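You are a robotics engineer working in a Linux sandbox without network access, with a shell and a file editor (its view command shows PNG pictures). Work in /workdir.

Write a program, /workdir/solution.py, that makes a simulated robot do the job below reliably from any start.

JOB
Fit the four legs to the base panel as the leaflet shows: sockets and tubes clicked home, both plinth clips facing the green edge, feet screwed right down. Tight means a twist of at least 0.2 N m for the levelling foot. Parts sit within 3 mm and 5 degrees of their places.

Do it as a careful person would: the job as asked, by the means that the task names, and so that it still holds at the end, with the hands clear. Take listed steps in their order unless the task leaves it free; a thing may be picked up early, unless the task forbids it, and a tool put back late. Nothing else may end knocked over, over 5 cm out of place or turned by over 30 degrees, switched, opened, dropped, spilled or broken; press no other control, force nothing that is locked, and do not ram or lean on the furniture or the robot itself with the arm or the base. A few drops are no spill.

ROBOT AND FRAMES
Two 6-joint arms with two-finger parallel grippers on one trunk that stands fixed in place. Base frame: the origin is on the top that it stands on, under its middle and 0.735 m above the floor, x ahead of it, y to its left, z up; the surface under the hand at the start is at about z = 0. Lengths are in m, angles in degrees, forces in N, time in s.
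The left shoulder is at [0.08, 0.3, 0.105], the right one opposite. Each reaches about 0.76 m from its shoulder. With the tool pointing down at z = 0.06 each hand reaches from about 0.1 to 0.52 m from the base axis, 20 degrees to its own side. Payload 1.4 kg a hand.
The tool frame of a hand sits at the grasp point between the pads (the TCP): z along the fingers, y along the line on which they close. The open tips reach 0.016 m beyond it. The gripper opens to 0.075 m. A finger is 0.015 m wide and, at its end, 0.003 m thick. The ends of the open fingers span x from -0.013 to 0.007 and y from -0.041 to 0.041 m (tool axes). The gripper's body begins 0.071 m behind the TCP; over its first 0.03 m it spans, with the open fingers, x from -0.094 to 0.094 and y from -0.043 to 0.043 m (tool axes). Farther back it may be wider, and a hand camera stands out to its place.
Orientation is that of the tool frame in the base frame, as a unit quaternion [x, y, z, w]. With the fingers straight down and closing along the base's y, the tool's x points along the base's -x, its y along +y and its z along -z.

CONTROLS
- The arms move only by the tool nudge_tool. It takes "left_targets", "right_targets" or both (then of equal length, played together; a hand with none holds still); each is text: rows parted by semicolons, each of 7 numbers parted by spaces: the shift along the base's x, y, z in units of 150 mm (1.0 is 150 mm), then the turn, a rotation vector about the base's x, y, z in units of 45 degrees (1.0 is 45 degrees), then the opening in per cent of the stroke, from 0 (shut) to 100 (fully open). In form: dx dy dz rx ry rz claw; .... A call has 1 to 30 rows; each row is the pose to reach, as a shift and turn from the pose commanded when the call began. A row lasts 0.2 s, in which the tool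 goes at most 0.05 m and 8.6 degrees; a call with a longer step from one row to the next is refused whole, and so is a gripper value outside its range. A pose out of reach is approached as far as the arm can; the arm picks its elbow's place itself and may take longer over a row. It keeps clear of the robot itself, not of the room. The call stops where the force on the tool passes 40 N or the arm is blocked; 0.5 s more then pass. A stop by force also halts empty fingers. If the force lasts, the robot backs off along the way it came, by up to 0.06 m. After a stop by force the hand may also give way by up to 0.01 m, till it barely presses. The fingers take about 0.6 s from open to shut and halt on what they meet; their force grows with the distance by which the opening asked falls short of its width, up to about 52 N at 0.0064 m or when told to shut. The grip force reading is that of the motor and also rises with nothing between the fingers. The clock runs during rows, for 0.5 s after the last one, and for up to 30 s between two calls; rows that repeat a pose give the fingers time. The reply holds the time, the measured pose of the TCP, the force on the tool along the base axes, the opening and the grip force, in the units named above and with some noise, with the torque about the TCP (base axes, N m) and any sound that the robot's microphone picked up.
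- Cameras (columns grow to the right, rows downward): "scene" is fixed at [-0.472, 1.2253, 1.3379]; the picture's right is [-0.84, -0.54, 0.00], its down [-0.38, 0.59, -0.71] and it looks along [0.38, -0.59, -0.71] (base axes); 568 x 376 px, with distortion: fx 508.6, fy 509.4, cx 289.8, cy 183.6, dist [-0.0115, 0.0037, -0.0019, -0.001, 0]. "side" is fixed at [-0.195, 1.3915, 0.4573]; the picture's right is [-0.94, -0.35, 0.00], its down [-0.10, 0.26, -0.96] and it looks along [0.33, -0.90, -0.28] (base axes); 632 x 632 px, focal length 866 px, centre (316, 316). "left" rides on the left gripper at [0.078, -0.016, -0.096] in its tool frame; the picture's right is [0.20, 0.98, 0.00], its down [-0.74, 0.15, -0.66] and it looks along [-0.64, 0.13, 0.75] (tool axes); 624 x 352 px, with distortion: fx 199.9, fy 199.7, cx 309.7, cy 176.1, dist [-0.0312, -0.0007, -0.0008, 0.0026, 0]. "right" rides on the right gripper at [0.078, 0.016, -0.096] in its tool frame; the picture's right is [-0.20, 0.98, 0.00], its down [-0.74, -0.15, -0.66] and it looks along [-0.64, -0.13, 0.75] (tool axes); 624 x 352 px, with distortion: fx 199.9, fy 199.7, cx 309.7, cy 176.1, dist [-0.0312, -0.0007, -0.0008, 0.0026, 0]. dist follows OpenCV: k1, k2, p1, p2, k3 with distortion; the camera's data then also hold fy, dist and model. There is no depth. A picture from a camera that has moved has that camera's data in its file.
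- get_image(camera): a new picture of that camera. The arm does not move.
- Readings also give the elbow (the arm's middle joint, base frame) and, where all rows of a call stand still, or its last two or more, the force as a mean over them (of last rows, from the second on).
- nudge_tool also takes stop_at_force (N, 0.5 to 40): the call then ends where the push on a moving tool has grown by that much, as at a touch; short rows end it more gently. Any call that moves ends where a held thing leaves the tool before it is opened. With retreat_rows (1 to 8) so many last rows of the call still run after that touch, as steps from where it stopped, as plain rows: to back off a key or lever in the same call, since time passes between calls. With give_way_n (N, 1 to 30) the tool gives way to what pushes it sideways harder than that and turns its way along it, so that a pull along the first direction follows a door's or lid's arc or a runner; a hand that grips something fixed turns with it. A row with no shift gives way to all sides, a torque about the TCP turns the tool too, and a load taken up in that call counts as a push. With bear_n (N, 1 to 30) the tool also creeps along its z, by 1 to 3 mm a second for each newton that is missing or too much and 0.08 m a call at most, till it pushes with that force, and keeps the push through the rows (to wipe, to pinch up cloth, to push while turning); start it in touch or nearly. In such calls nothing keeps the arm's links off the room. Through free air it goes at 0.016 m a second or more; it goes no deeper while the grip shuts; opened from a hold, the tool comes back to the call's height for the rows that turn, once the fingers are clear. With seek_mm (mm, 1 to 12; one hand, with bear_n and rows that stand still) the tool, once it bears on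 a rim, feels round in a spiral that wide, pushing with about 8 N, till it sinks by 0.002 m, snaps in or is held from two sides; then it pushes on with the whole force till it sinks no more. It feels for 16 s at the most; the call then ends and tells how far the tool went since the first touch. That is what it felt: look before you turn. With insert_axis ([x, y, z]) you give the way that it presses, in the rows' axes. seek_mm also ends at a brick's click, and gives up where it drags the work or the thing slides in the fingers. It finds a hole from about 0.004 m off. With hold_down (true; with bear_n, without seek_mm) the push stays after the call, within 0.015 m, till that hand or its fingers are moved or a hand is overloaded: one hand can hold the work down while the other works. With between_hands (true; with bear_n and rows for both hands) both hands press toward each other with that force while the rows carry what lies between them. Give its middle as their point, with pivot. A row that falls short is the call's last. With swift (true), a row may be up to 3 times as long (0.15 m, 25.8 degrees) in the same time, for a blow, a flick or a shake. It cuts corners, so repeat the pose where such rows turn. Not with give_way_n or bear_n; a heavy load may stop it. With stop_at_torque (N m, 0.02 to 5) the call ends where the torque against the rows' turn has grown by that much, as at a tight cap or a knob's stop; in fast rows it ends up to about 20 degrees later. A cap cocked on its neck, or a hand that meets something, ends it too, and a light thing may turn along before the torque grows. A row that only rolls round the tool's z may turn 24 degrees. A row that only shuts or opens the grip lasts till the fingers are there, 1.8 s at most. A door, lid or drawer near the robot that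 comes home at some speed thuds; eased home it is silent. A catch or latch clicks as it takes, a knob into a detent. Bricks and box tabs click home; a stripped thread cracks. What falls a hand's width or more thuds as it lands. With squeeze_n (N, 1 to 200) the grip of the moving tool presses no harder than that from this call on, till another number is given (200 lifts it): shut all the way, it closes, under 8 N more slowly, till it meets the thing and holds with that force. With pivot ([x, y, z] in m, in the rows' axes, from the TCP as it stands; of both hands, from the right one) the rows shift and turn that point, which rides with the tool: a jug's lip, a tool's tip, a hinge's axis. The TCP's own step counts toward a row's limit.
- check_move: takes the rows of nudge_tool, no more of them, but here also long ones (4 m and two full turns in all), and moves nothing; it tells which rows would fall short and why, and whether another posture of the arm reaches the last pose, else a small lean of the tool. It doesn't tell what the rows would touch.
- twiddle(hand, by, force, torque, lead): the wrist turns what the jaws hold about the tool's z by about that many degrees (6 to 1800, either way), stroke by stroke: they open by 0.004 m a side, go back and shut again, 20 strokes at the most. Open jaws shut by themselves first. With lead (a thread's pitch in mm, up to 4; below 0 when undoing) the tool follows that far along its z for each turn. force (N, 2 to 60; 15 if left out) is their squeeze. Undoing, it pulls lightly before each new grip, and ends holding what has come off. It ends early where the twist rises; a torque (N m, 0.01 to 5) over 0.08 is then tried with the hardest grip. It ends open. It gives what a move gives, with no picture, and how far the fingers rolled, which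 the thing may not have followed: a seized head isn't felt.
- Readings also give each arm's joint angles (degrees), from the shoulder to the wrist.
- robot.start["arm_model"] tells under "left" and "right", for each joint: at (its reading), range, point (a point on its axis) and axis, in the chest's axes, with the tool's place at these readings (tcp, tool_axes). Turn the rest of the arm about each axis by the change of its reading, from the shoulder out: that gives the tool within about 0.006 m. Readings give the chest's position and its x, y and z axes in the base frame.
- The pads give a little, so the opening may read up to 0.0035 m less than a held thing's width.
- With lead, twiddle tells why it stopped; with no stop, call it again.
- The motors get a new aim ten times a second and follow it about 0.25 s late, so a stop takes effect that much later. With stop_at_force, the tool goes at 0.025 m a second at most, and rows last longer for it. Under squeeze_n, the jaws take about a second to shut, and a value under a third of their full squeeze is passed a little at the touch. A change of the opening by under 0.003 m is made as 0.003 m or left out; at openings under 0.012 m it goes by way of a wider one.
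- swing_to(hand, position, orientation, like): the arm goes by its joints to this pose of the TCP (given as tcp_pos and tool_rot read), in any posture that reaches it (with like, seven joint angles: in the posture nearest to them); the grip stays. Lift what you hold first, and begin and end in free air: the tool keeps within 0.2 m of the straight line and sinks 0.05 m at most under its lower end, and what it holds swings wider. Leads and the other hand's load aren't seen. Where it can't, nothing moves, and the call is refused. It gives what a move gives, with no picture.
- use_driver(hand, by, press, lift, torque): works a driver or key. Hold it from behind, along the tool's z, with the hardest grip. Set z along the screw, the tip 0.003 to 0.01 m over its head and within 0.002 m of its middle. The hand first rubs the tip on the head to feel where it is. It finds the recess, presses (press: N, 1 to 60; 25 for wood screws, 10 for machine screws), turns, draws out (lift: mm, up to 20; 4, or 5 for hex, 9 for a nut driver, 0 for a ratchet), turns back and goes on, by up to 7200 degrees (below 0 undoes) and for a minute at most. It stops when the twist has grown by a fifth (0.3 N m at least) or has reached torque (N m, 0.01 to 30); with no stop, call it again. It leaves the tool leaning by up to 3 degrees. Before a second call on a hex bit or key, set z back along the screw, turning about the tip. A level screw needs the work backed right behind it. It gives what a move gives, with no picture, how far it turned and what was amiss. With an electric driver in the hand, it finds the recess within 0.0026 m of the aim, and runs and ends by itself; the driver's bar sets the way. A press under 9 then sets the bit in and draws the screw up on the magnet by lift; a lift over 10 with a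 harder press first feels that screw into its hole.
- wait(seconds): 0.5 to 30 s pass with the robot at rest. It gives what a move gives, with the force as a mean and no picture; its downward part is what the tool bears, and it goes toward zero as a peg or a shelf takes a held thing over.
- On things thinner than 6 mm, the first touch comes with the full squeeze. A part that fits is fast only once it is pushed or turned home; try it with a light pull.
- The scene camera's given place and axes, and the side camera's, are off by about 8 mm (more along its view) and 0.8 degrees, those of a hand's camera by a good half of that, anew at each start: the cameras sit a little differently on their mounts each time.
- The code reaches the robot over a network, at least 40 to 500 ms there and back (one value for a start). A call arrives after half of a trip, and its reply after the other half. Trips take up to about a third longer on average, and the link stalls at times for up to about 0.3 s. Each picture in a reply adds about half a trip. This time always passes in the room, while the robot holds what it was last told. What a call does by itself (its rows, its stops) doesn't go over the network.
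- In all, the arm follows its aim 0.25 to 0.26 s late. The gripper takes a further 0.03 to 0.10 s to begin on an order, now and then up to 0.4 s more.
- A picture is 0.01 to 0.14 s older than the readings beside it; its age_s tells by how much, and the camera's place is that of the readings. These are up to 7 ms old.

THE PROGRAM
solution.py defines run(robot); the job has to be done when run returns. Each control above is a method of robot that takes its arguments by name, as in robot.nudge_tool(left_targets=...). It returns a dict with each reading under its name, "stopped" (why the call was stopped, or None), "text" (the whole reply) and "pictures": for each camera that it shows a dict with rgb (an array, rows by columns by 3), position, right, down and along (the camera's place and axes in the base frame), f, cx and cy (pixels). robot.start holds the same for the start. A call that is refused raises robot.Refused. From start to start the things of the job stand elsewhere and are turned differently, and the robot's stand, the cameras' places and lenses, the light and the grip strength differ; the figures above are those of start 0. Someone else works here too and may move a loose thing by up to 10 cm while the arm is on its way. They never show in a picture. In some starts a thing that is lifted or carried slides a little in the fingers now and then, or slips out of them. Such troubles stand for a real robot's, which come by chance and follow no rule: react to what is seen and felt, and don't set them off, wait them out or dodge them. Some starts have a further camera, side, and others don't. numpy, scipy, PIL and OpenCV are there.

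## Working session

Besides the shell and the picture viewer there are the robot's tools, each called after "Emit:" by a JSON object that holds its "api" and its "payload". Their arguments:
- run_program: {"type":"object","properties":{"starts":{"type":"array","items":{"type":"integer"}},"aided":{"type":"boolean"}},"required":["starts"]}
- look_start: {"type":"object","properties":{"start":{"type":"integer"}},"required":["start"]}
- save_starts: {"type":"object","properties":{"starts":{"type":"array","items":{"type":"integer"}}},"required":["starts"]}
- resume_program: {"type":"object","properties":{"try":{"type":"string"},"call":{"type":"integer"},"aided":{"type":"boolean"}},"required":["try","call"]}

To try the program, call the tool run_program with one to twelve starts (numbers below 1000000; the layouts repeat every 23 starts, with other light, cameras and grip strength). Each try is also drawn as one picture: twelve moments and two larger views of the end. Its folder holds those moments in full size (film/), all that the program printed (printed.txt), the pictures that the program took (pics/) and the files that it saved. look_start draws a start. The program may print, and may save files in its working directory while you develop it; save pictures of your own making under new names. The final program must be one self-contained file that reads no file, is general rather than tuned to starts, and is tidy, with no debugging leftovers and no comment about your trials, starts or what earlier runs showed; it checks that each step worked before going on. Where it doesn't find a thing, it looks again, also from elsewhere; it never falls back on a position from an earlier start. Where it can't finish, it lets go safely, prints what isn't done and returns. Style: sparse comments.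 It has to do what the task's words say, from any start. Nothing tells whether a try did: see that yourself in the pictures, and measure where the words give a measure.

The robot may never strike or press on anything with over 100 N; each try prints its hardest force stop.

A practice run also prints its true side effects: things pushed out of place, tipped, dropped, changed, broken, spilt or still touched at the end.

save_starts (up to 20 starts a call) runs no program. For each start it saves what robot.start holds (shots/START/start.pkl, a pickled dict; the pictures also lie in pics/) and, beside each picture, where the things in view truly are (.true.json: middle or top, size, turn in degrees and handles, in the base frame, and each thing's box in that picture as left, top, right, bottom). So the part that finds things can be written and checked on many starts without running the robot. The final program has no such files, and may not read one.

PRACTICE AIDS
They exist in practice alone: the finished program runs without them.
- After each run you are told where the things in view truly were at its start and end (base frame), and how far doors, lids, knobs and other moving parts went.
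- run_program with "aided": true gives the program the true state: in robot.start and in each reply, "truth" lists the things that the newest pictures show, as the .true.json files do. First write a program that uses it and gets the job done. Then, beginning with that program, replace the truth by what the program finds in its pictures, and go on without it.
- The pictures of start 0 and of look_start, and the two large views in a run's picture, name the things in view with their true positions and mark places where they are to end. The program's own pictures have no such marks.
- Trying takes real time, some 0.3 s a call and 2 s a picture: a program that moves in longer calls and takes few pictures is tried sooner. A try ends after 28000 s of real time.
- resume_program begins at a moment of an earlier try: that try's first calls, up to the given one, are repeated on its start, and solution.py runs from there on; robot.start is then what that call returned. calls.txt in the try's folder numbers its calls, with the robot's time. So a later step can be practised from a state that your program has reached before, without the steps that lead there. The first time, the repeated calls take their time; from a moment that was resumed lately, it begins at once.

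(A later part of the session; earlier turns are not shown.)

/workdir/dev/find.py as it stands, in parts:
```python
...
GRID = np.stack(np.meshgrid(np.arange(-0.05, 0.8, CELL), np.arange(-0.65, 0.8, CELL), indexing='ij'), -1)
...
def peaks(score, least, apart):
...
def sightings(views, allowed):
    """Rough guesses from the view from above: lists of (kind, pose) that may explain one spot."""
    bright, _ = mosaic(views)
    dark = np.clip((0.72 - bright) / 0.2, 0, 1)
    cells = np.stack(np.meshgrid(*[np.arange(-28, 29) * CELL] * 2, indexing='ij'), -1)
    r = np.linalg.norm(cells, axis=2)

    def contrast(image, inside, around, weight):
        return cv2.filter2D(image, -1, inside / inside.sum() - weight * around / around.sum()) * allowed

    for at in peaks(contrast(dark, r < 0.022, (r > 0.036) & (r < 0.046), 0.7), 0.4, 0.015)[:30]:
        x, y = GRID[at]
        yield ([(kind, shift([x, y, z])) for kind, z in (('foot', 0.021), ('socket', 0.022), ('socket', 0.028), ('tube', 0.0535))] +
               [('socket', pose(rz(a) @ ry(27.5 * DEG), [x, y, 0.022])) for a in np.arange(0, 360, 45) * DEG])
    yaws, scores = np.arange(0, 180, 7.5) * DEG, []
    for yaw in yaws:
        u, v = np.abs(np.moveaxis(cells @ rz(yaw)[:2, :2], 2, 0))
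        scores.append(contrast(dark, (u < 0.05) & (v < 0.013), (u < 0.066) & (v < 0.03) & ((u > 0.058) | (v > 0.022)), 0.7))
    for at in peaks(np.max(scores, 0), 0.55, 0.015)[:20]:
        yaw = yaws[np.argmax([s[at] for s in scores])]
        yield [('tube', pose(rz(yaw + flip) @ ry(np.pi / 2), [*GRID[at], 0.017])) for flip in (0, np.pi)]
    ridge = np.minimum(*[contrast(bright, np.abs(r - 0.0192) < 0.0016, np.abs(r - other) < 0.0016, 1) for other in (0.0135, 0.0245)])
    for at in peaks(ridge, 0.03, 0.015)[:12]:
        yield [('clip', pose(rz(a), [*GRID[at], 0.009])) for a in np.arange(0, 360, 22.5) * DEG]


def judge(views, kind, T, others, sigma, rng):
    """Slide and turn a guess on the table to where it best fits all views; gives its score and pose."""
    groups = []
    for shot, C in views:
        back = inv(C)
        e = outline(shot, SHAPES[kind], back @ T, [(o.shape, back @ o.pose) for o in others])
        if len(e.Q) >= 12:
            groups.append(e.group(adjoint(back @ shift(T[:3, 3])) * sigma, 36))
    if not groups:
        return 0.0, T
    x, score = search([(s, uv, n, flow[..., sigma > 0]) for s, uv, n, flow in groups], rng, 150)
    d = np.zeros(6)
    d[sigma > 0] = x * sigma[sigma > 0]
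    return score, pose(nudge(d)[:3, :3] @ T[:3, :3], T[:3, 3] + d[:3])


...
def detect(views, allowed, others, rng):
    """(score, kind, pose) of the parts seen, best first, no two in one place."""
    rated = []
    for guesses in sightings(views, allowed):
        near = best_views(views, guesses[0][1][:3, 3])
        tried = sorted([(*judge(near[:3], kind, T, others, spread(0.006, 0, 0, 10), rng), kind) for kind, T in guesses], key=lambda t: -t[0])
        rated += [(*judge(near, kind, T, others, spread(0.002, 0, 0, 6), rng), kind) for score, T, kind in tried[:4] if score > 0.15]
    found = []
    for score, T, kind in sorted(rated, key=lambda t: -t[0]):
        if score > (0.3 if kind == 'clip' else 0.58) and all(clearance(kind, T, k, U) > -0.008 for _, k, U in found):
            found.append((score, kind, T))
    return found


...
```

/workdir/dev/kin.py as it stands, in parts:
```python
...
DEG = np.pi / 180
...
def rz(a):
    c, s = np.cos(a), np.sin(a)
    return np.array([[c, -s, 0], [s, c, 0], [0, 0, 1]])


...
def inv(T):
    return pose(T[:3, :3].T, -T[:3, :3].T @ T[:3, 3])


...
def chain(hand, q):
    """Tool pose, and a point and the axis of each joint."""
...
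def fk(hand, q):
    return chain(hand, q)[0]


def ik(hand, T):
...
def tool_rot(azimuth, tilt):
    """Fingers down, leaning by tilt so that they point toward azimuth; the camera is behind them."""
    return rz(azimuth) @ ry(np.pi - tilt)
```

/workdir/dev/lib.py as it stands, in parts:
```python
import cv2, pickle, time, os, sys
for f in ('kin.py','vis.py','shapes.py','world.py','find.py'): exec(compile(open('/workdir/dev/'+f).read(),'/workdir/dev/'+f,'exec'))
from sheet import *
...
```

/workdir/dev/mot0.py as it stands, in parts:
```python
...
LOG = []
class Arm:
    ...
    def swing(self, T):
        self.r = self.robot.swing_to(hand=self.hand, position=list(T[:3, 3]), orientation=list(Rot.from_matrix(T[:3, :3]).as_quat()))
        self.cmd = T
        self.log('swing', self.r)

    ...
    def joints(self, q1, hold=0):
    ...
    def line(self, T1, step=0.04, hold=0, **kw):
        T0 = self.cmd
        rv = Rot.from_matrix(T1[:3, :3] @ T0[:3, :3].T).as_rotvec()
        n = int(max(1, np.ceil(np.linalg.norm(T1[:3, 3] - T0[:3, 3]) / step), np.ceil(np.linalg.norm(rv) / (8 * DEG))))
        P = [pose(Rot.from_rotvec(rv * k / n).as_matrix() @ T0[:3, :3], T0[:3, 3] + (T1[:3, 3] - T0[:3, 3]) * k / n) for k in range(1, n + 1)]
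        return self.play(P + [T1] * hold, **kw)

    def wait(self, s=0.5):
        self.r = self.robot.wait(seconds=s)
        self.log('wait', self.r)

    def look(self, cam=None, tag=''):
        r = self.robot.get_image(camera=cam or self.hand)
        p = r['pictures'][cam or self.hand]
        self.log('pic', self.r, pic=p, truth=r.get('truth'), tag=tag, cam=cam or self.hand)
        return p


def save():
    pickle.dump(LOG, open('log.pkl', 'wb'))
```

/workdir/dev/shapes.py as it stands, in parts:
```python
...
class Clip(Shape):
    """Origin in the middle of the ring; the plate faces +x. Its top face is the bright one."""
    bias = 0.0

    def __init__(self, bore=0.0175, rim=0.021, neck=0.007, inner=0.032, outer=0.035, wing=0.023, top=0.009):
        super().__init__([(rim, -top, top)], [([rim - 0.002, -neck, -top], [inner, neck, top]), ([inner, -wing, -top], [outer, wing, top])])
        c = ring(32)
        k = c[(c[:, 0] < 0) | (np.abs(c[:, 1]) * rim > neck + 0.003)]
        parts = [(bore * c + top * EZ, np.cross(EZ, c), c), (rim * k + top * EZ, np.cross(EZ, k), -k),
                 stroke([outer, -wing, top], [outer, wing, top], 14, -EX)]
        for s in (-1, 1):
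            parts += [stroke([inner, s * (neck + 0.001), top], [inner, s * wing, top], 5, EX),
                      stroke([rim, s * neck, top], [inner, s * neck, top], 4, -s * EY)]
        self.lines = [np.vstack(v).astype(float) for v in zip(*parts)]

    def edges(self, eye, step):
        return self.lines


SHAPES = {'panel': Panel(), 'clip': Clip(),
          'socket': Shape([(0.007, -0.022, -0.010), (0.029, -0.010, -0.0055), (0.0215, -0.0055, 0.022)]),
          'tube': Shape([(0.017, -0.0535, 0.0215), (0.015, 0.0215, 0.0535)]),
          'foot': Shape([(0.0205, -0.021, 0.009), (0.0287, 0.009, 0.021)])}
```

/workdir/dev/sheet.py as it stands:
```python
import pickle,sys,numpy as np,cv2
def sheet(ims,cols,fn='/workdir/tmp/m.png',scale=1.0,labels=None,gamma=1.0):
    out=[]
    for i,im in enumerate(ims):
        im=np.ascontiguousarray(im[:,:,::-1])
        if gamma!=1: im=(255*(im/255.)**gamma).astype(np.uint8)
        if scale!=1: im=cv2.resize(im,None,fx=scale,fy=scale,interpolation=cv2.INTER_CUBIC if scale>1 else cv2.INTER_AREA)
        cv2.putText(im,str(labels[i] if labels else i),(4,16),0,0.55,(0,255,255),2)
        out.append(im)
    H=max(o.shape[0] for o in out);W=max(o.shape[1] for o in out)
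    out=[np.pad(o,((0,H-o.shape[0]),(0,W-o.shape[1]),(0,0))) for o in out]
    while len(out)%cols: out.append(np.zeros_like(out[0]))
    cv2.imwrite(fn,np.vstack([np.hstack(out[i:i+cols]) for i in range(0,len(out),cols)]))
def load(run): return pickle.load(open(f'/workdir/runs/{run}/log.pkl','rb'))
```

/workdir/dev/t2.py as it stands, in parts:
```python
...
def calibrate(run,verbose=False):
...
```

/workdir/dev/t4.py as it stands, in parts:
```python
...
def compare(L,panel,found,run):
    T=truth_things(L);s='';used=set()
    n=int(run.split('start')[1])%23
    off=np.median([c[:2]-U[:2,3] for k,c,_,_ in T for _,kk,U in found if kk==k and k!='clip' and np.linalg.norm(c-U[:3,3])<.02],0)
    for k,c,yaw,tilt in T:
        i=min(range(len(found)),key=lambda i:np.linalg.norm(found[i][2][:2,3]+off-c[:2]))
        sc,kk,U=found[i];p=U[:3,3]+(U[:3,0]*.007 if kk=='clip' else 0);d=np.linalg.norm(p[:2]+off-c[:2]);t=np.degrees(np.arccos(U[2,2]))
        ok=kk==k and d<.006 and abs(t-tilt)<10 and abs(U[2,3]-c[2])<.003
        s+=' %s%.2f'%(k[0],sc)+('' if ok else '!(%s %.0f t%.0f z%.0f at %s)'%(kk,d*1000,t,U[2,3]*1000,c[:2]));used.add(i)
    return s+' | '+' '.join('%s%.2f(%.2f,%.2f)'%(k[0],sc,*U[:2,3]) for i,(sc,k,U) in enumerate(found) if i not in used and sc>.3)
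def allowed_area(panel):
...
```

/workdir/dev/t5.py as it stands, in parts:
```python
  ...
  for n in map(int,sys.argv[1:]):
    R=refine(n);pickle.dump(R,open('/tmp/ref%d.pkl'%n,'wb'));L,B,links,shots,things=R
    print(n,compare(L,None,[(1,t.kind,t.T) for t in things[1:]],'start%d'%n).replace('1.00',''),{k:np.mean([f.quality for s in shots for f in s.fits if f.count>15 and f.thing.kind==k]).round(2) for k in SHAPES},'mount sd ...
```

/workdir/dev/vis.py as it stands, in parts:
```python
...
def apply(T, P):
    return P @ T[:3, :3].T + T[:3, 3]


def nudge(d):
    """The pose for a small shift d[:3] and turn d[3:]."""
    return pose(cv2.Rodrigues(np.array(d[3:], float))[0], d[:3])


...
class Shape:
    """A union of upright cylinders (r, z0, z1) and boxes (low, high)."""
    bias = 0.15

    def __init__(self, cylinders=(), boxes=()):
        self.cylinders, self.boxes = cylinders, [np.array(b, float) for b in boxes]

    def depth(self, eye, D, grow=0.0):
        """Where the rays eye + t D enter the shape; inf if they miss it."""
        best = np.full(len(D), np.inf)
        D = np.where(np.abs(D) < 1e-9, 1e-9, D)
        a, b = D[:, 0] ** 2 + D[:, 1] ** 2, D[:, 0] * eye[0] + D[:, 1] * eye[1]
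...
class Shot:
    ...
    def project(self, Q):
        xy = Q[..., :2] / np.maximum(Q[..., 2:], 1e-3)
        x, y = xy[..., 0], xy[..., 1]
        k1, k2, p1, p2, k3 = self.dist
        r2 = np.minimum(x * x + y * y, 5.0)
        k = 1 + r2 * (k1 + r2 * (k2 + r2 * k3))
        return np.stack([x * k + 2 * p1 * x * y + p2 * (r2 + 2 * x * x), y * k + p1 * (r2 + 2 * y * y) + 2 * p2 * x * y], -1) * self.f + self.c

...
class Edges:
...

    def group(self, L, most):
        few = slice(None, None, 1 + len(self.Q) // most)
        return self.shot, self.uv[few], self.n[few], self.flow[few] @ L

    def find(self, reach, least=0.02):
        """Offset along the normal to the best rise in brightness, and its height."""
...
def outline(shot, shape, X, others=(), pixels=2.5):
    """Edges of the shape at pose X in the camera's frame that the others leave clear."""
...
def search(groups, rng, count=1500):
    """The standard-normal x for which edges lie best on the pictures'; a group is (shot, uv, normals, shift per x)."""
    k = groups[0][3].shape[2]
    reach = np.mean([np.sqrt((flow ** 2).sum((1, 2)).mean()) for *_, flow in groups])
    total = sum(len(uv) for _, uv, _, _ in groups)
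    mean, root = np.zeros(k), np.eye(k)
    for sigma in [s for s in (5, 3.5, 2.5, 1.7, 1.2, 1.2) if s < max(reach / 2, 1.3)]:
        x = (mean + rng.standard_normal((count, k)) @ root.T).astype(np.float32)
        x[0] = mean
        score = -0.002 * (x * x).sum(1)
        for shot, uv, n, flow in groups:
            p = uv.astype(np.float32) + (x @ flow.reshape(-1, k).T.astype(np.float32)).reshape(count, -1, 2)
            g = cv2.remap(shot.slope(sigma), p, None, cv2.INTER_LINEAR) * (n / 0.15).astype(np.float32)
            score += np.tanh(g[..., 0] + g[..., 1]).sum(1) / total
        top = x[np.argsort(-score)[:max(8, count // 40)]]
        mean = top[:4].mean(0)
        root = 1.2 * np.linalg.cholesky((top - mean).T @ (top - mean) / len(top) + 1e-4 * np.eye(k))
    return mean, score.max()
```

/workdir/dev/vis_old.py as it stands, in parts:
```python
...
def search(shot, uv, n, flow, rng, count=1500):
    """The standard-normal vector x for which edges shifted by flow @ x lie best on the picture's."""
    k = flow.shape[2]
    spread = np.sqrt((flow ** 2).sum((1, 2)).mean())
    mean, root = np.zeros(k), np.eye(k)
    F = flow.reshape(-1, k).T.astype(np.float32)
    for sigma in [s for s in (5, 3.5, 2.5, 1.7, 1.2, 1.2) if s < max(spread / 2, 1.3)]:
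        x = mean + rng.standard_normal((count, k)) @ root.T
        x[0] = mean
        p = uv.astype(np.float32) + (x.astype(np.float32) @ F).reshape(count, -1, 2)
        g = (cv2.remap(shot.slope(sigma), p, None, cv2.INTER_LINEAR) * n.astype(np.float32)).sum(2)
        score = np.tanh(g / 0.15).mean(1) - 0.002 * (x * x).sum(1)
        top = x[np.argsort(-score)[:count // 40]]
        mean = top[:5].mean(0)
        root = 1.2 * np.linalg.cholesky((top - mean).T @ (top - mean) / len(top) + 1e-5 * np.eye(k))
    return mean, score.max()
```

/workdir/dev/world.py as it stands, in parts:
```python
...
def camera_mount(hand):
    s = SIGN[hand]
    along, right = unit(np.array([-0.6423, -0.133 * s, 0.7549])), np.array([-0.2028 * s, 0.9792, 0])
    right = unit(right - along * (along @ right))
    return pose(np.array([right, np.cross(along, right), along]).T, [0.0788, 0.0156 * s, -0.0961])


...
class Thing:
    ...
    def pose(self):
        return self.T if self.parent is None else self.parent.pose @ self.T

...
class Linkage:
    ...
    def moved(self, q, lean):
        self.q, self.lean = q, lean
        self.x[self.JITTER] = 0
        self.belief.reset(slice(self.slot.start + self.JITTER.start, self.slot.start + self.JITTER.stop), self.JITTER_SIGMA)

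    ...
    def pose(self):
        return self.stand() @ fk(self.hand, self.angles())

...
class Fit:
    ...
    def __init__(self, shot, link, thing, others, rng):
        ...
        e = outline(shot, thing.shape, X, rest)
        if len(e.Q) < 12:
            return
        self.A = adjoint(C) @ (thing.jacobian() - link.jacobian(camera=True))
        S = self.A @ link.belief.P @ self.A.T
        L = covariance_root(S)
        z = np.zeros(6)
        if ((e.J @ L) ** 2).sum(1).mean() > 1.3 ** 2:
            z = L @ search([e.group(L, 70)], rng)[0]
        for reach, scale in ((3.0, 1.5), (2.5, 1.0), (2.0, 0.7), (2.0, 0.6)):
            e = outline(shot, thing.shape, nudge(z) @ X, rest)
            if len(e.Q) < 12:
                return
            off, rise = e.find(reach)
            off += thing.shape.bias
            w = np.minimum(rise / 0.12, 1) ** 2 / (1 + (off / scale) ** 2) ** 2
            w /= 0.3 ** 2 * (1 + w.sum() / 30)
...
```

View /workdir/tmp/m.png

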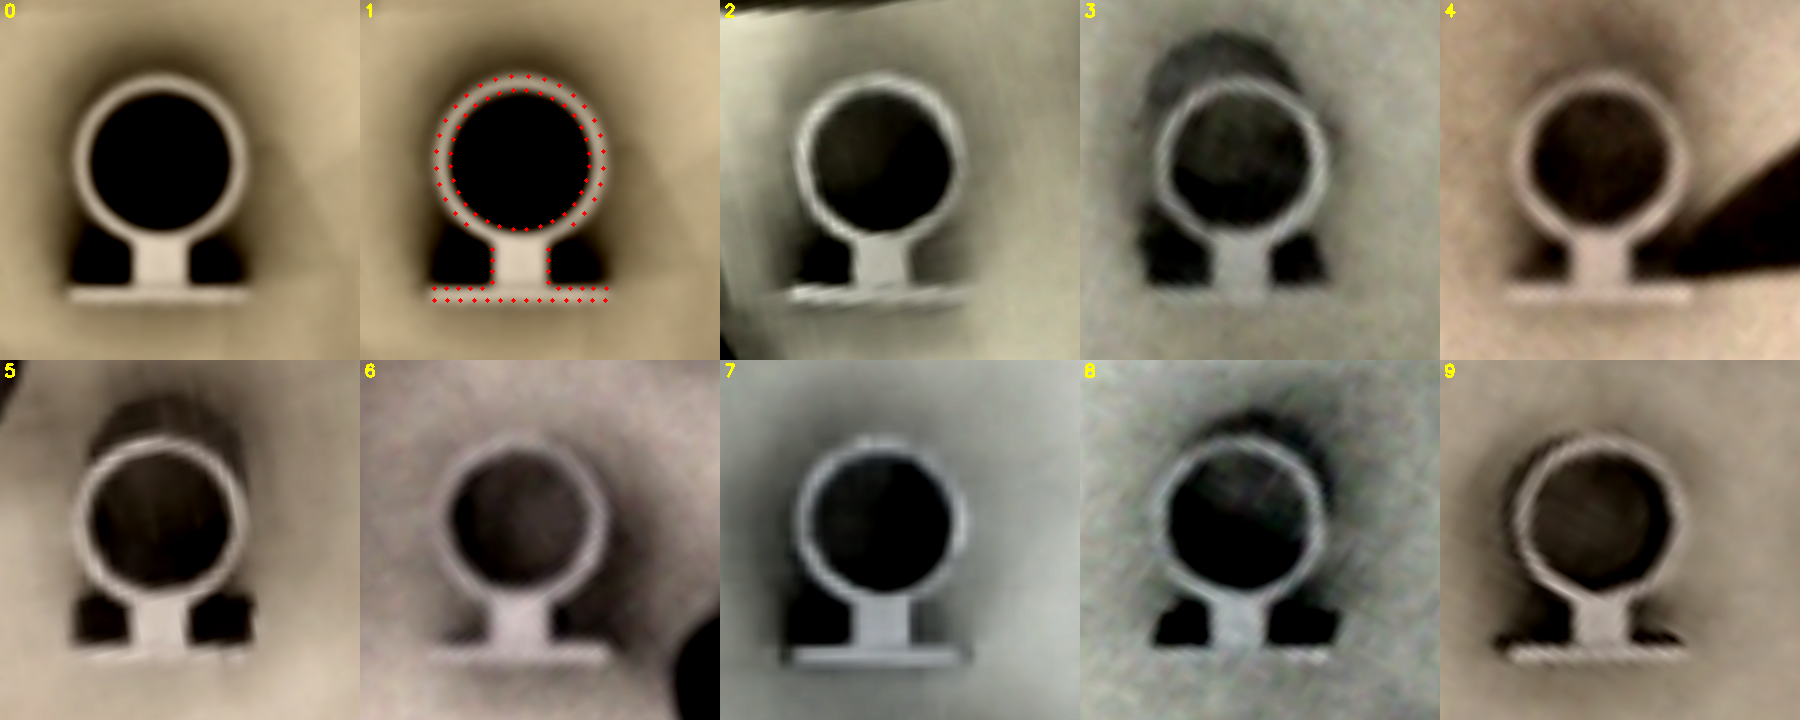

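```bash
cd /workdir/dev && export OMP_NUM_THREADS=1 OPENBLAS_NUM_THREADS=1 && python3 - <<'E'
s=open('vis.py').read()
s=s.replace("    bias = 0.15\n","    bias, contrast = 0.15, 0.15\n")
s=s.replace("def group(self, L, most):","def group(self, L, most, contrast):").replace("self.uv[few], self.n[few], self.flow","self.uv[few], self.n[few] / contrast, self.flow").replace("(n / 0.15).astype","n.astype")
open('vis.py','w').write(s)
s=open('shapes.py').read()
s=s.replace('''bright one."""
    bias = 0.0''','''bright one."""
    bias, contrast = 0.0, 0.05''')
open('shapes.py','w').write(s)
s=open('world.py').read()
s=s.replace("e.group(L, 70)","e.group(L, 70, thing.shape.contrast)")
open('world.py','w').write(s)
s=open('find.py').read()
s=s.replace("* sigma, 36))","* sigma, 36, SHAPES[kind].contrast))").replace("(0.3 if kind == 'clip' else 0.58)","0.3")
s=s.replace('''    ridge = np.minimum(*[contrast(bright, np.abs(r - 0.0192) < 0.0016, np.abs(r - other) < 0.0016, 1) for other in (0.0135, 0.0245)])
    for at in peaks(ridge, 0.03, 0.015)[:12]:''','''    pale, rim = np.clip(bright, 0.6, 1.2), np.abs(r - 0.0192) < 0.002
    ridge = contrast(pale, rim, np.abs(r - 0.013) < 0.002, 1) + contrast(pale, rim, np.abs(r - 0.0255) < 0.002, 1)
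    for at in peaks(ridge, 0.04, 0.015)[:20]:''')
open('find.py','w').write(s)
s=open('t4.py').read()
s=s.replace("and sc>.3)","and sc>.46 or i not in used and k=='clip')")
open('t4.py','w').write(s)
E
python3 t4.py 0 1 2 3 4 5 | cut -c1-250 & python3 t4.py 6 7 8 9 10 11| cut -c1-250; wait
```

```text
6 4s  c0.52 c0.48 s0.90!(socket 0 t28 z22 at [0.152 0.328]) t0.87 f0.92 s0.91 t0.94 f0.96 s0.96 t0.95 f0.93 s0.97 t0.95 f0.96 | c0.32(0.28,0.76) c0.30(0.22,-0.05)
7 4s  c0.50 c0.53 s0.93 t0.82 f0.85 s0.93 t0.92 f0.95 s0.95 t0.95 f0.79 s0.96 t0.85 f0.89 | t0.48(0.09,0.27) c0.32(0.26,0.62) c0.31(0.25,-0.15) c0.30(0.30,0.65)
8 4s  c0.55 c0.47 s0.95 t0.93 f0.95 s0.97 t0.87 f0.96 s0.95 t0.95 f0.97 s0.98 t0.96 f0.96 | c0.34(0.22,0.76) c0.34(0.22,-0.40) c0.33(0.28,0.76) c0.31(0.41,-0.40) c0.31(0.30,-0.40)
9 4s  c0.61 c0.46!(socket 13 t28 z22 at [ 0.57  -0.322]) s0.94 t0.93 f0.86 s0.89 t0.94 f0.88 s0.92 t0.87 f0.82 s0.93 t0.92 f0.82 | c0.48(0.06,-0.48) s0.47(0.07,0.30) c0.36(0.25,0.62) c0.32(0.31,0.68) c0.32(0.31,0.62)
10 4s  c0.56 c0.51 s0.90 t0.94 f0.90 s0.96 t0.95 f0.78 s0.95 t0.94 f0.93 s0.97 t0.95 f0.91 | c0.32(0.29,0.74)
11 4s  c0.48 c0.39 s0.95 t0.88 f0.97!(foot 6 t0 z21 at [0.592 0.573]) s0.95 t0.91 f0.94 s0.93 t0.94!(tube 6 t90 z17 at [0.368 0.558]) f0.88 s0.85 t0.73 f0.69 | c0.38(0.27,0.77)
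0 4s  c0.68 c0.46 s0.96 t0.91 f0.96 s0.97 t0.94 f0.96 s0.95 t0.94 f0.96 s0.98 t0.92 f0.95 | c0.31(0.24,0.79) c0.31(0.33,-0.40)
1 4s  c0.62 c0.43 s0.94 t0.89 f0.83 s0.92 t0.90 f0.92 s0.95 t0.92 f0.78 s0.86 t0.94 f0.95 | c0.36(0.33,-0.40) c0.32(0.24,-0.35) c0.30(0.26,-0.05)
2 4s  c0.59 c0.49 s0.82 t0.92 f0.93 s0.95 t0.95 f0.95 s0.85 t0.92 f0.89 s0.91 t0.92 f0.94 | t0.47(0.08,-0.35) s0.47(0.12,0.76) c0.32(0.26,-0.40)
3 4s  c0.62 c0.47 s0.96 t0.91 f0.84 s0.86 t0.87 f0.85 s0.97 t0.91 f0.74 s0.93 t0.95 f0.93 | t0.46(0.09,-0.33) c0.34(0.33,-0.50) c0.31(0.25,0.62) c0.31(0.28,0.67)
4 4s  c0.55 c0.55 s0.86 t0.93 f0.97 s0.93 t0.95 f0.95 s0.97 t0.93 f0.94 s0.93 t0.90 f0.96 | c0.31(0.29,0.76)
5 4s  c0.61 c0.39 s0.94 t0.92 f0.97 s0.92 t0.90 f0.96 s0.94 t0.96 f0.92 s0.98 t0.93 f0.97 | c0.32(0.26,-0.40) c0.31(0.28,0.76)
```

```bash
cd /workdir/dev && export OMP_NUM_THREADS=1 OPENBLAS_NUM_THREADS=1 && python3 - <<'E'
s=open('find.py').read()
a=s.index("    pale, rim =");b=s.index("def judge(")
s=s[:a]+'''    yaws, scores = np.arange(0, 360, 15) * DEG, []
    pale = np.clip(bright, 0.5, 1.3)
    for yaw in yaws:
        u, v = np.moveaxis(cells @ rz(yaw)[:2, :2], 2, 0)
        v = np.abs(v)
        face = (np.abs(r - 0.0192) < 0.002) | ((u > 0.019) & (u < 0.035) & (v < 0.007)) | ((np.abs(u - 0.0335) < 0.002) & (v < 0.023))
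        shade = (r < 0.017) + 0.8 * ((u > 0.012) & (u < 0.032) & (v < 0.021) & (r > 0.021)) + 0.3 * (np.abs(r - 0.0235) < 0.003)
        scores.append(likeness(pale, cv2.GaussianBlur(-np.minimum(shade, 1) * ~face, (0, 0), 0.6), (r < 0.027) | ((u > 0) & (u < 0.04) & (v < 0.026))))
    S = np.max(scores, 0)
    for at in peaks(S * allowed, 0.5, 0.015)[:6]:
        print('   ncc %.2f'%S[at],GRID[at],end='')
        yield [('clip', pose(rz(yaws[np.argmax([s[at] for s in scores])]), [*GRID[at], 0.009]))]


def likeness(image, pattern, window):
    """Normalised correlation with the pattern inside the window."""
    w = window / window.sum()
    pattern = (pattern - (pattern * w).sum()) * window
    variance = cv2.filter2D(image * image, -1, w) - cv2.filter2D(image, -1, w) ** 2
    return cv2.filter2D(image, -1, pattern * w) / np.sqrt((np.maximum(variance, 0) + 0.03 ** 2) * (pattern ** 2 * w).sum())


'''+s[b:]
open('find.py','w').write(s)
E
python3 t4.py 0 1 2 3 4 5 | cut -c1-200 >/tmp/a & python3 t4.py 6 7 8 9 10 11| cut -c1-200; wait; cat /tmp/a
```

```text
   ncc 0.84 [0.465 0.58 ]   ncc 0.75 [ 0.545 -0.155]   ncc 0.62 [ 0.625 -0.015]   ncc 0.59 [0.255 0.595]   ncc 0.59 [ 0.328 -0.14 ]   ncc 0.58 [0.31  0.532]6 3s  c0.51 c0.49 s0.90!(socket 0 t28 z22 at
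   ncc 0.83 [ 0.533 -0.315]   ncc 0.76 [0.448 0.445]   ncc 0.62 [0.725 0.335]   ncc 0.60 [0.298 0.482]   ncc 0.58 [ 0.31 -0.37]   ncc 0.58 [0.19 0.66]7 3s  c0.50 c0.53 s0.93 t0.82 f0.85 s0.93 t0.92 f0
   ncc 0.82 [ 0.56  -0.143]   ncc 0.72 [0.505 0.512]   ncc 0.64 [ 0.22  -0.183]   ncc 0.60 [ 0.348 -0.233]   ncc 0.59 [ 0.618 -0.023]   ncc 0.58 [0.355 0.417]8 3s  c0.54 c0.47 s0.95 t0.93 f0.95 s0.97 
   ncc 0.85 [0.355 0.485]   ncc 0.70 [ 0.568 -0.33 ]   ncc 0.60 [ 0.365 -0.288]   ncc 0.59 [ 0.445 -0.295]   ncc 0.58 [0.285 0.21 ]   ncc 0.58 [0.198 0.377]9 3s  c0.57 c0.46!(socket 13 t28 z22 at [ 0.
   ncc 0.77 [0.42 0.39]   ncc 0.74 [ 0.535 -0.16 ]   ncc 0.60 [ 0.283 -0.198]   ncc 0.60 [0.285 0.745]   ncc 0.59 [ 0.553 -0.018]   ncc 0.59 [ 0.605 -0.203]10 3s  c0.56 c0.52 s0.90 t0.94 f0.90 s0.96 t
   ncc 0.80 [0.49  0.465]   ncc 0.73 [ 0.513 -0.115]   ncc 0.61 [ 0.54  -0.008]   ncc 0.61 [0.398 0.58 ]   ncc 0.58 [0.285 0.022]   ncc 0.57 [ 0.623 -0.043]11 3s  c0.48 c0.69!(foot 93 t0 z21 at [ 0.51
   ncc 0.82 [ 0.615 -0.198]   ncc 0.75 [0.35  0.492]   ncc 0.60 [ 0.298 -0.228]   ncc 0.60 [0.208 0.502]   ncc 0.58 [ 0.718 -0.08 ]   ncc 0.58 [ 0.378 -0.233]0 4s  c0.65 c0.46 s0.96 t0.91 f0.96 s0.97 
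   ncc 0.85 [0.388 0.505]   ncc 0.83 [ 0.568 -0.158]   ncc 0.59 [0.133 0.512]   ncc 0.58 [0.32  0.457]   ncc 0.58 [0.285 0.747]   ncc 0.58 [0.165 0.432]1 3s  c0.62 c0.45 s0.94 t0.89 f0.83 s0.92 t0.90 
   ncc 0.72 [ 0.45  -0.168]   ncc 0.71 [0.405 0.312]   ncc 0.59 [0.228 0.695]   ncc 0.58 [0.248 0.465]   ncc 0.58 [0.235 0.26 ]   ncc 0.57 [ 0.198 -0.223]2 3s  c0.59 c0.43!(socket 23 t28 z22 at [ 0.45
   ncc 0.76 [0.388 0.462]   ncc 0.76 [ 0.53  -0.318]   ncc 0.61 [ 0.55  -0.103]   ncc 0.59 [ 0.42 -0.34]   ncc 0.58 [ 0.235 -0.293]   ncc 0.58 [ 0.23  -0.388]3 3s  c0.62 c0.47 s0.96 t0.91 f0.84 s0.86 
   ncc 0.76 [ 0.463 -0.16 ]   ncc 0.74 [0.6  0.44]   ncc 0.63 [0.12  0.432]   ncc 0.61 [ 0.645 -0.02 ]   ncc 0.59 [ 0.49  -0.338]   ncc 0.58 [ 0.165 -0.14 ]4 3s  c0.53 c0.55 s0.86 t0.93 f0.97 s0.93 t0
   ncc 0.87 [0.433 0.475]   ncc 0.70 [ 0.563 -0.123]   ncc 0.62 [0.228 0.72 ]   ncc 0.61 [ 0.268 -0.158]   ncc 0.59 [ 0.368 -0.173]   ncc 0.59 [0.258 0.485]5 3s  c0.61 c0.37!(socket 16 t28 z22 at [ 0.
```

```bash
cd /workdir/dev && export OMP_NUM_THREADS=1 OPENBLAS_NUM_THREADS=1 && python3 - <<'E'
s=open('find.py').read()
s=s.replace("        print('   ncc %.2f'%S[at],GRID[at],end='')\n","").replace("    S = np.max(scores, 0)\n    for at in peaks(S * allowed, 0.5, 0.015)[:6]:","    for at in peaks(np.max(scores, 0) * allowed, 0.6, 0.015)[:6]:")
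s=s.replace("if score > 0.3 and all(","if score > 0.56 and all(").replace("    return score, pose(nudge(d)","    return score + 0.2 * (kind == 'clip'), pose(nudge(d)")
open('find.py','w').write(s)
E
cat > t7.py <<'E'
from t5 import *
D={}
for n in range(12):
    L,B,links,shots,things=pickle.load(open('/tmp/ref%d.pkl'%n,'rb'))
    for s in shots:
        for f in s.fits:
            if f.count<30 or f.quality<.8 or f.thing.kind in('panel','clip'):continue
            X=inv(s.C)@f.thing.T
            if np.linalg.norm(X[:3,3])>.36: continue
            e=outline(s,f.thing.shape,X,[(o.shape,inv(s.C)@o.T) for o in things[1:] if o is not f.thing],1.0);off,rise=e.find(2.5);P=apply(inv(X),e.Q);G=e.J[:,:3]@X[:3,:3]
            r=np.hypot(P[:,0],P[:,1]);gr=(G[:,0]*P[:,0]+G[:,1]*P[:,1])/r;gz=G[:,2]
            for i in np.where(rise>.1)[0]:
                if abs(gr[i])>2*abs(gz[i]): D.setdefault((f.thing.kind,'r',round(r[i]*1000,1),int(np.floor(P[i,2]/.004)*4)),[]).append((off[i]+.15)/gr[i]*1000)
                elif abs(gz[i])>1.5*abs(gr[i]): D.setdefault((f.thing.kind,'z',round(r[i]*1000,1),round(P[i,2]*1000,1)),[]).append((off[i]+.15)/gz[i]*1000)
last=None
for k in sorted(D):
    if len(D[k])>30:
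        if k[:3]!=last: print('\n',*k[:3],end=':');last=k[:3]
        print(' %s:%.2f'%(k[3],np.median(D[k])),end='')
E
python3 t7.py
```

```text
 foot r 20.5: -24:-0.33
 foot r 28.7: 8:-0.30 12:0.17 16:0.14 20:-0.29
 socket r 21.5: 12:-0.12 16:-0.18 20:-0.33
 socket r 29.0: -12:-0.07 -8:0.01
 socket z 21.5: 22.0:0.03
 tube r 15.0: 24:0.08 28:0.18 32:0.14 36:0.14 40:0.14 44:0.14 48:0.02 52:-0.46
 tube r 17.0: -56:-0.47 -52:-0.14 -48:-0.12 -44:-0.12 -40:-0.13 -36:-0.12 -32:-0.11 -28:-0.11 -24:-0.14 -20:-0.13 -16:-0.11 -12:-0.09 -8:-0.08 -4:-0.11 0:-0.09 4:-0.05 8:-0.06 12:-0.04 16:-0.16 20:-0.76
 tube z 15.0: 53.5:-0.25
 tube z 17.0: -53.5:0.22 21.5:-2.14
```

```bash
cd /workdir/dev && export OMP_NUM_THREADS=1 OPENBLAS_NUM_THREADS=1 && sed -i 's/(0.017, -0.0535, 0.0215), (0.015, 0.0215, 0.0535)/(0.017, -0.0535, 0.02), (0.0151, 0.02, 0.0535)/' shapes.py && cat > exp5.py <<'E'

SURVEY=[[60,-10,100,80,40,-90],[25,-10,100,75,40,-90],[0,0,85,75,40,-90],[-30,-5,95,75,40,-90],[-35,-20,100,70,0,0],[-20,-10,100,78,-38,90],[40,-15,100,80,0,0]]
def run(robot):
    arms={h:Arm(robot,h) for h in ('left','right')}
    LOG.append(dict(kind='start',r=robot.start))
    for h,a in arms.items():
        T=a.T.copy();T[2,3]=0.14
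        a.swing(T)
    M=np.array([-1,1,1,1,-1,-1])
    for h,a in arms.items():
        m=np.array([1,1,1,1,1,1]) if h=='left' else M
        for q in SURVEY:
            a.joints(np.array(q)*m*DEG,hold=2);a.wait(0.5);a.look()
    l,r=arms['left'],arms['right']
    l.joints(np.array([-25,-15,100,70,0,0])*DEG)
    r.joints(np.array([-8,5,80,75,35,-90])*M*DEG,hold=2)
    for roll in (0,90,-90,-45):
        q=ik('left',pose(tool_rot(-30*DEG,80*DEG),[0.45,0.075,0.105]));q[5]=roll*DEG
        l.joints(q,hold=2);l.wait();r.wait();r.look(tag=('hand',l.q,ik('left',l.cmd)))
        if roll==0:
            for g in (75,50,25,0,100):
                l.grip=g;l.line(l.cmd,hold=4);l.look(tag=('own',l.r['left_finger_gap']))
    l.joints(np.array([-25,-15,100,70,0,0])*DEG)
    save()
E
cat kin.py mot0.py exp5.py > ../solution.py; python3 - <<'E'
from lib import *
q=ik('left',pose(tool_rot(-30*DEG,80*DEG),[0.45,0.075,0.105]));print(q/DEG)
for roll in (0,90,-90): q[5]=roll*DEG;T,at,ax=chain('left',q);print(T[:3,3],(T@camera_mount('left'))[:3,3],at[3:5])
T=fk('right',np.array([8,5,80,75,-35,90])*DEG);print(T[:3,3],(T@camera_mount('right'))[:3])
E
```

```text
[-29.972   4.889 143.749 -48.638   0.028   0.005]
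[0.45  0.075 0.105] [0.348 0.116 0.044] [[0.252 0.189 0.19 ]
 [0.315 0.153 0.177]]
[0.479 0.109 0.148] [0.434 0.226 0.15 ] [[0.252 0.189 0.19 ]
 [0.315 0.153 0.177]]
[0.435 0.033 0.148] [0.316 0.011 0.18 ] [[0.252 0.189 0.19 ]
 [0.315 0.153 0.177]]
[ 0.383 -0.122  0.275] [[ 0.974 -0.044  0.223  0.355]
 [-0.031 -0.998 -0.063 -0.116]
 [ 0.226  0.054 -0.973  0.397]]
```

```bash
cd /workdir/dev && sed -i 's/\[0.45,0.075,0.105\]/[0.45,0.05,0.135]/; s/\[-8,5,80,75,35,-90\]/[-5,5,80,72,35,-90]/' exp5.py && cat kin.py mot0.py exp5.py > ../solution.py
```

```text
(no output)
```

Emit:
{"api": "run_program", "payload": {"starts": [3], "aided": true}}

```text
start 3: the program ran to its end; ended at 127 s after 73 calls; force stops 0; side effects: none; picture: runs/009_start3/film.png
truly, at the start (base frame, m): plinth clip middle [0.389, 0.453, 0.009], turned -23.0 degrees; plinth clip middle [0.529, -0.314, 0.009], turned 160.0 degrees; leg socket middle [0.141, 0.195, 0.022], turned 0.0 degrees; leg tube middle [0.218, 0.447, 0.017], turned -133.0 degrees; levelling foot middle [0.556, 0.361, 0.021], turned -87.0 degrees; leg socket middle [0.128, -0.126, 0.022], turned -27.0 degrees; leg tube middle [0.23, -0.34, 0.017], turned -93.0 degrees; levelling foot middle [0.459, -0.194, 0.021], turned 78.0 degrees; leg socket middle [0.412, 0.276, 0.028], turned -94.0 degrees; leg tube middle [0.352, 0.367, 0.017], turned 3.0 degrees; levelling foot middle [0.665, 0.381, 0.021], turned 33.0 degrees; leg socket middle [0.334, -0.21, 0.022], turned -101.0 degrees; leg tube middle [0.418, -0.301, 0.017], turned -92.0 degrees; levelling foot middle [0.542, -0.217, 0.021], turned 96.0 degrees; square cream tile middle [0.249, 0.654, 0.009], turned 0.0 degrees; long green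 tile middle [0.14, 0.654, 0.009], turned 0.0 degrees
truly, at the end (base frame, m): plinth clip middle [0.389, 0.453, 0.009], turned -23.0 degrees; plinth clip middle [0.529, -0.314, 0.009], turned 160.0 degrees; leg socket middle [0.141, 0.195, 0.022], turned 0.0 degrees; leg tube middle [0.218, 0.447, 0.017], turned -133.0 degrees; levelling foot middle [0.556, 0.361, 0.021], turned -87.0 degrees; leg socket middle [0.128, -0.126, 0.022], turned -27.0 degrees; leg tube middle [0.23, -0.34, 0.017], turned -93.0 degrees; levelling foot middle [0.459, -0.194, 0.021], turned 78.0 degrees; leg socket middle [0.412, 0.276, 0.028], turned -94.0 degrees; leg tube middle [0.352, 0.367, 0.017], turned 3.0 degrees; levelling foot middle [0.665, 0.381, 0.021], turned 33.0 degrees; leg socket middle [0.334, -0.21, 0.022], turned -101.0 degrees; leg tube middle [0.418, -0.301, 0.017], turned -92.0 degrees; levelling foot middle [0.542, -0.217, 0.021], turned 96.0 degrees; socket block middle [0.366, 0.279, 0.009], turned -94.0 degrees; base panel middle [0.365, 0.065, 0.009], turned -90.0 degrees
```

```bash
cd /workdir/dev && export OMP_NUM_THREADS=1 OPENBLAS_NUM_THREADS=1 && cat > t8.py <<'E'
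from t2 import *
L,B,links,shots,panel=calibrate('009_start3')
P=[l for l in L if l['kind']=='pic'];ims=[];HV=[];OV=[]
for l,s in zip(P,shots):
    if l['tag'] and l['tag'][0]=='hand':
        s.link.moved(s.q,s.lean);C=s.link.camera
        links['left'].moved(l['tag'][1],np.tanh((l['tag'][2]-l['tag'][1])/.002));X=inv(links['left'].pose)@C;HV.append((s,X))
        if len(ims)<3:
          # rectify onto tool plane
          g=np.stack(np.meshgrid(np.arange(-.26,.04,.0005),np.arange(-.13,.13,.0005),indexing='ij'),-1)
          if len(ims)==0: Q=np.dstack([np.full(g.shape[:2],-.044),g[...,1],g[...,0]])
          else: Q=np.dstack([g[...,1],0*g[...,0],g[...,0]])
          im=cv2.remap(s.rgb,s.project(apply(inv(X),Q)).astype(np.float32),None,cv2.INTER_CUBIC)
          im=(255*(im/255.)**.6).astype(np.uint8)
          for v in np.arange(-.24,.03,.02):
            r=int((v+.26)/.0005);cv2.line(im,(0,r),(520,r),(255,255,0) if abs(v)<1e-6 else (90,160,200),1);cv2.putText(im,'%d'%round(v*1000),(0,r-2),0,.4,(255,255,0))
          for v in np.arange(-.12,.13,.02):
            c=int((v+.13)/.0005);cv2.line(im,(c,0),(c,600),(255,255,0) if abs(v)<1e-6 else (90,160,200),1);cv2.putText(im,'%d'%round(v*1000),(c,590),0,.4,(255,255,0))
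          ims.append(im);print(X[:3,3])
    if l['tag'] and l['tag'][0]=='own': OV.append((s,l['tag'][1]))
pickle.dump((HV,OV,links['left'].mount),open('/tmp/hand.pkl','wb'))
sheet(ims,3,scale=1.2)
E
python3 t8.py && echo ok
```

```text
[-0.268 -0.196 -0.046]
[-0.239  0.226 -0.045]
[ 0.143 -0.232 -0.045]
ok
```

View /workdir/tmp/m.png

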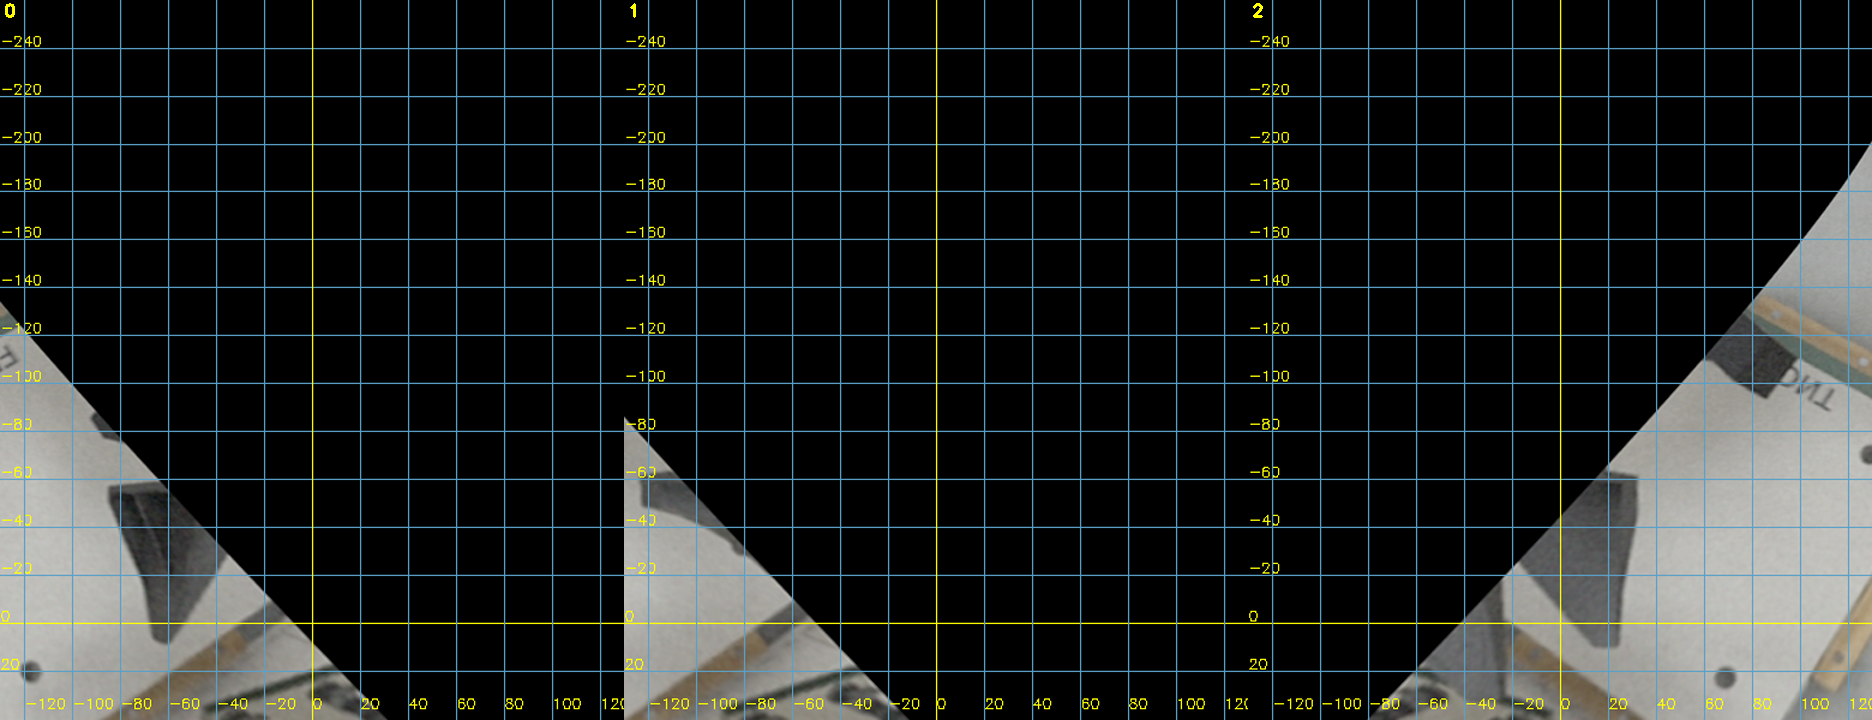

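```bash
cd /workdir/dev && export OMP_NUM_THREADS=1 OPENBLAS_NUM_THREADS=1 && python3 - <<'E'
from lib import *
T0=pose(tool_rot(-40*DEG,80*DEG),[0.42,-0.02,0.135]);print(ik('left',T0)/DEG)
tg=apply(T0,np.array([-.03,0,-.09]));print(tg)
rng=np.random.default_rng(0);best=[]
for i in range(60000):
    q=np.round(rng.uniform([-20,-30,40,30,-70,-110],[70,30,130,85,70,110]))*DEG
    T=fk('right',q);C=T@camera_mount('right');p=apply(inv(C),tg);d=np.linalg.norm(p)
    if p[2]<.1 or T[2,3]<.25 or T[0,3]>.45:continue
    uv=p[:2]/p[2]*200+[310,176]
    best.append((np.linalg.norm(uv-[312,85])/30+abs(d-.31)/.03+(1-(C[2,3]-tg[2])/d)*20,q/DEG,T[:3,3],uv,d))
for b in sorted(best,key=lambda b:b[0])[:3]:print(*b)
E
```

```text
[-42.417   6.106 133.421 -39.518  -2.38   -0.42 ]
[0.356 0.034 0.18 ]
3.883512654254395 [ 28.   1.  75.  75. -17. 105.] [ 0.34  -0.05   0.299] [291.487  76.876] 0.2484853802673471
3.952848006448008 [ 18. -10.  92.  59. -42. 109.] [ 0.326 -0.064  0.336] [294.985 130.63 ] 0.3061505010732706
4.066893936855616 [ 19.   7.  76.  74. -41. 101.] [ 0.357 -0.048  0.302] [299.878 117.348] 0.26351712984852577
```

```bash
cd /workdir/dev && sed -i 's/tool_rot(-30\*DEG,80\*DEG),\[0.45,0.05,0.135\]/tool_rot(-40*DEG,85*DEG),[0.42,-0.02,0.135]/; s/\[-5,5,80,72,35,-90\]/[-24,-3,76,72,25,-106]/' exp5.py && cat kin.py mot0.py exp5.py > ../solution.py
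```

```text
(no output)
```

Emit:
{"api": "run_program", "payload": {"starts": [3], "aided": true}}

```text
start 3: the program ran to its end; ended at 128 s after 73 calls; force stops 0; side effects: none; picture: runs/010_start3/film.png
truly, at the start (base frame, m): plinth clip middle [0.389, 0.453, 0.009], turned -23.0 degrees; plinth clip middle [0.529, -0.314, 0.009], turned 160.0 degrees; leg socket middle [0.141, 0.195, 0.022], turned 0.0 degrees; leg tube middle [0.218, 0.447, 0.017], turned -133.0 degrees; levelling foot middle [0.556, 0.361, 0.021], turned -87.0 degrees; leg socket middle [0.128, -0.126, 0.022], turned -27.0 degrees; leg tube middle [0.23, -0.34, 0.017], turned -93.0 degrees; levelling foot middle [0.459, -0.194, 0.021], turned 78.0 degrees; leg socket middle [0.412, 0.276, 0.028], turned -94.0 degrees; leg tube middle [0.352, 0.367, 0.017], turned 3.0 degrees; levelling foot middle [0.665, 0.381, 0.021], turned 33.0 degrees; leg socket middle [0.334, -0.21, 0.022], turned -101.0 degrees; leg tube middle [0.418, -0.301, 0.017], turned -92.0 degrees; levelling foot middle [0.542, -0.217, 0.021], turned 96.0 degrees; square cream tile middle [0.249, 0.654, 0.009], turned 0.0 degrees; long green tile middle [0.14, 0.654, 0.009], turned 0.0 degrees
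truly, at the end (base frame, m): plinth clip middle [0.389, 0.453, 0.009], turned -23.0 degrees; plinth clip middle [0.529, -0.314, 0.009], turned 160.0 degrees; leg socket middle [0.141, 0.195, 0.022], turned 0.0 degrees; leg tube middle [0.218, 0.447, 0.017], turned -133.0 degrees; levelling foot middle [0.556, 0.361, 0.021], turned -87.0 degrees; leg socket middle [0.128, -0.126, 0.022], turned -27.0 degrees; leg tube middle [0.23, -0.34, 0.017], turned -93.0 degrees; levelling foot middle [0.459, -0.194, 0.021], turned 78.0 degrees; leg socket middle [0.412, 0.276, 0.028], turned -94.0 degrees; leg tube middle [0.352, 0.367, 0.017], turned 3.0 degrees; levelling foot middle [0.665, 0.381, 0.021], turned 33.0 degrees; leg socket middle [0.334, -0.21, 0.022], turned -101.0 degrees; leg tube middle [0.418, -0.301, 0.017], turned -92.0 degrees; levelling foot middle [0.542, -0.217, 0.021], turned 96.0 degrees; socket block middle [0.366, 0.279, 0.009], turned -94.0 degrees; base panel middle [0.365, 0.065, 0.009], turned -90.0 degrees
```

```bash
cd /workdir/dev && export OMP_NUM_THREADS=1 OPENBLAS_NUM_THREADS=1 && sed -i 's/009_start3/010_start3/' t8.py && python3 t8.py && echo ok
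```

```text
[-0.309 -0.105 -0.127]
[-0.148  0.267 -0.126]
[ 0.054 -0.27  -0.126]
ok
```

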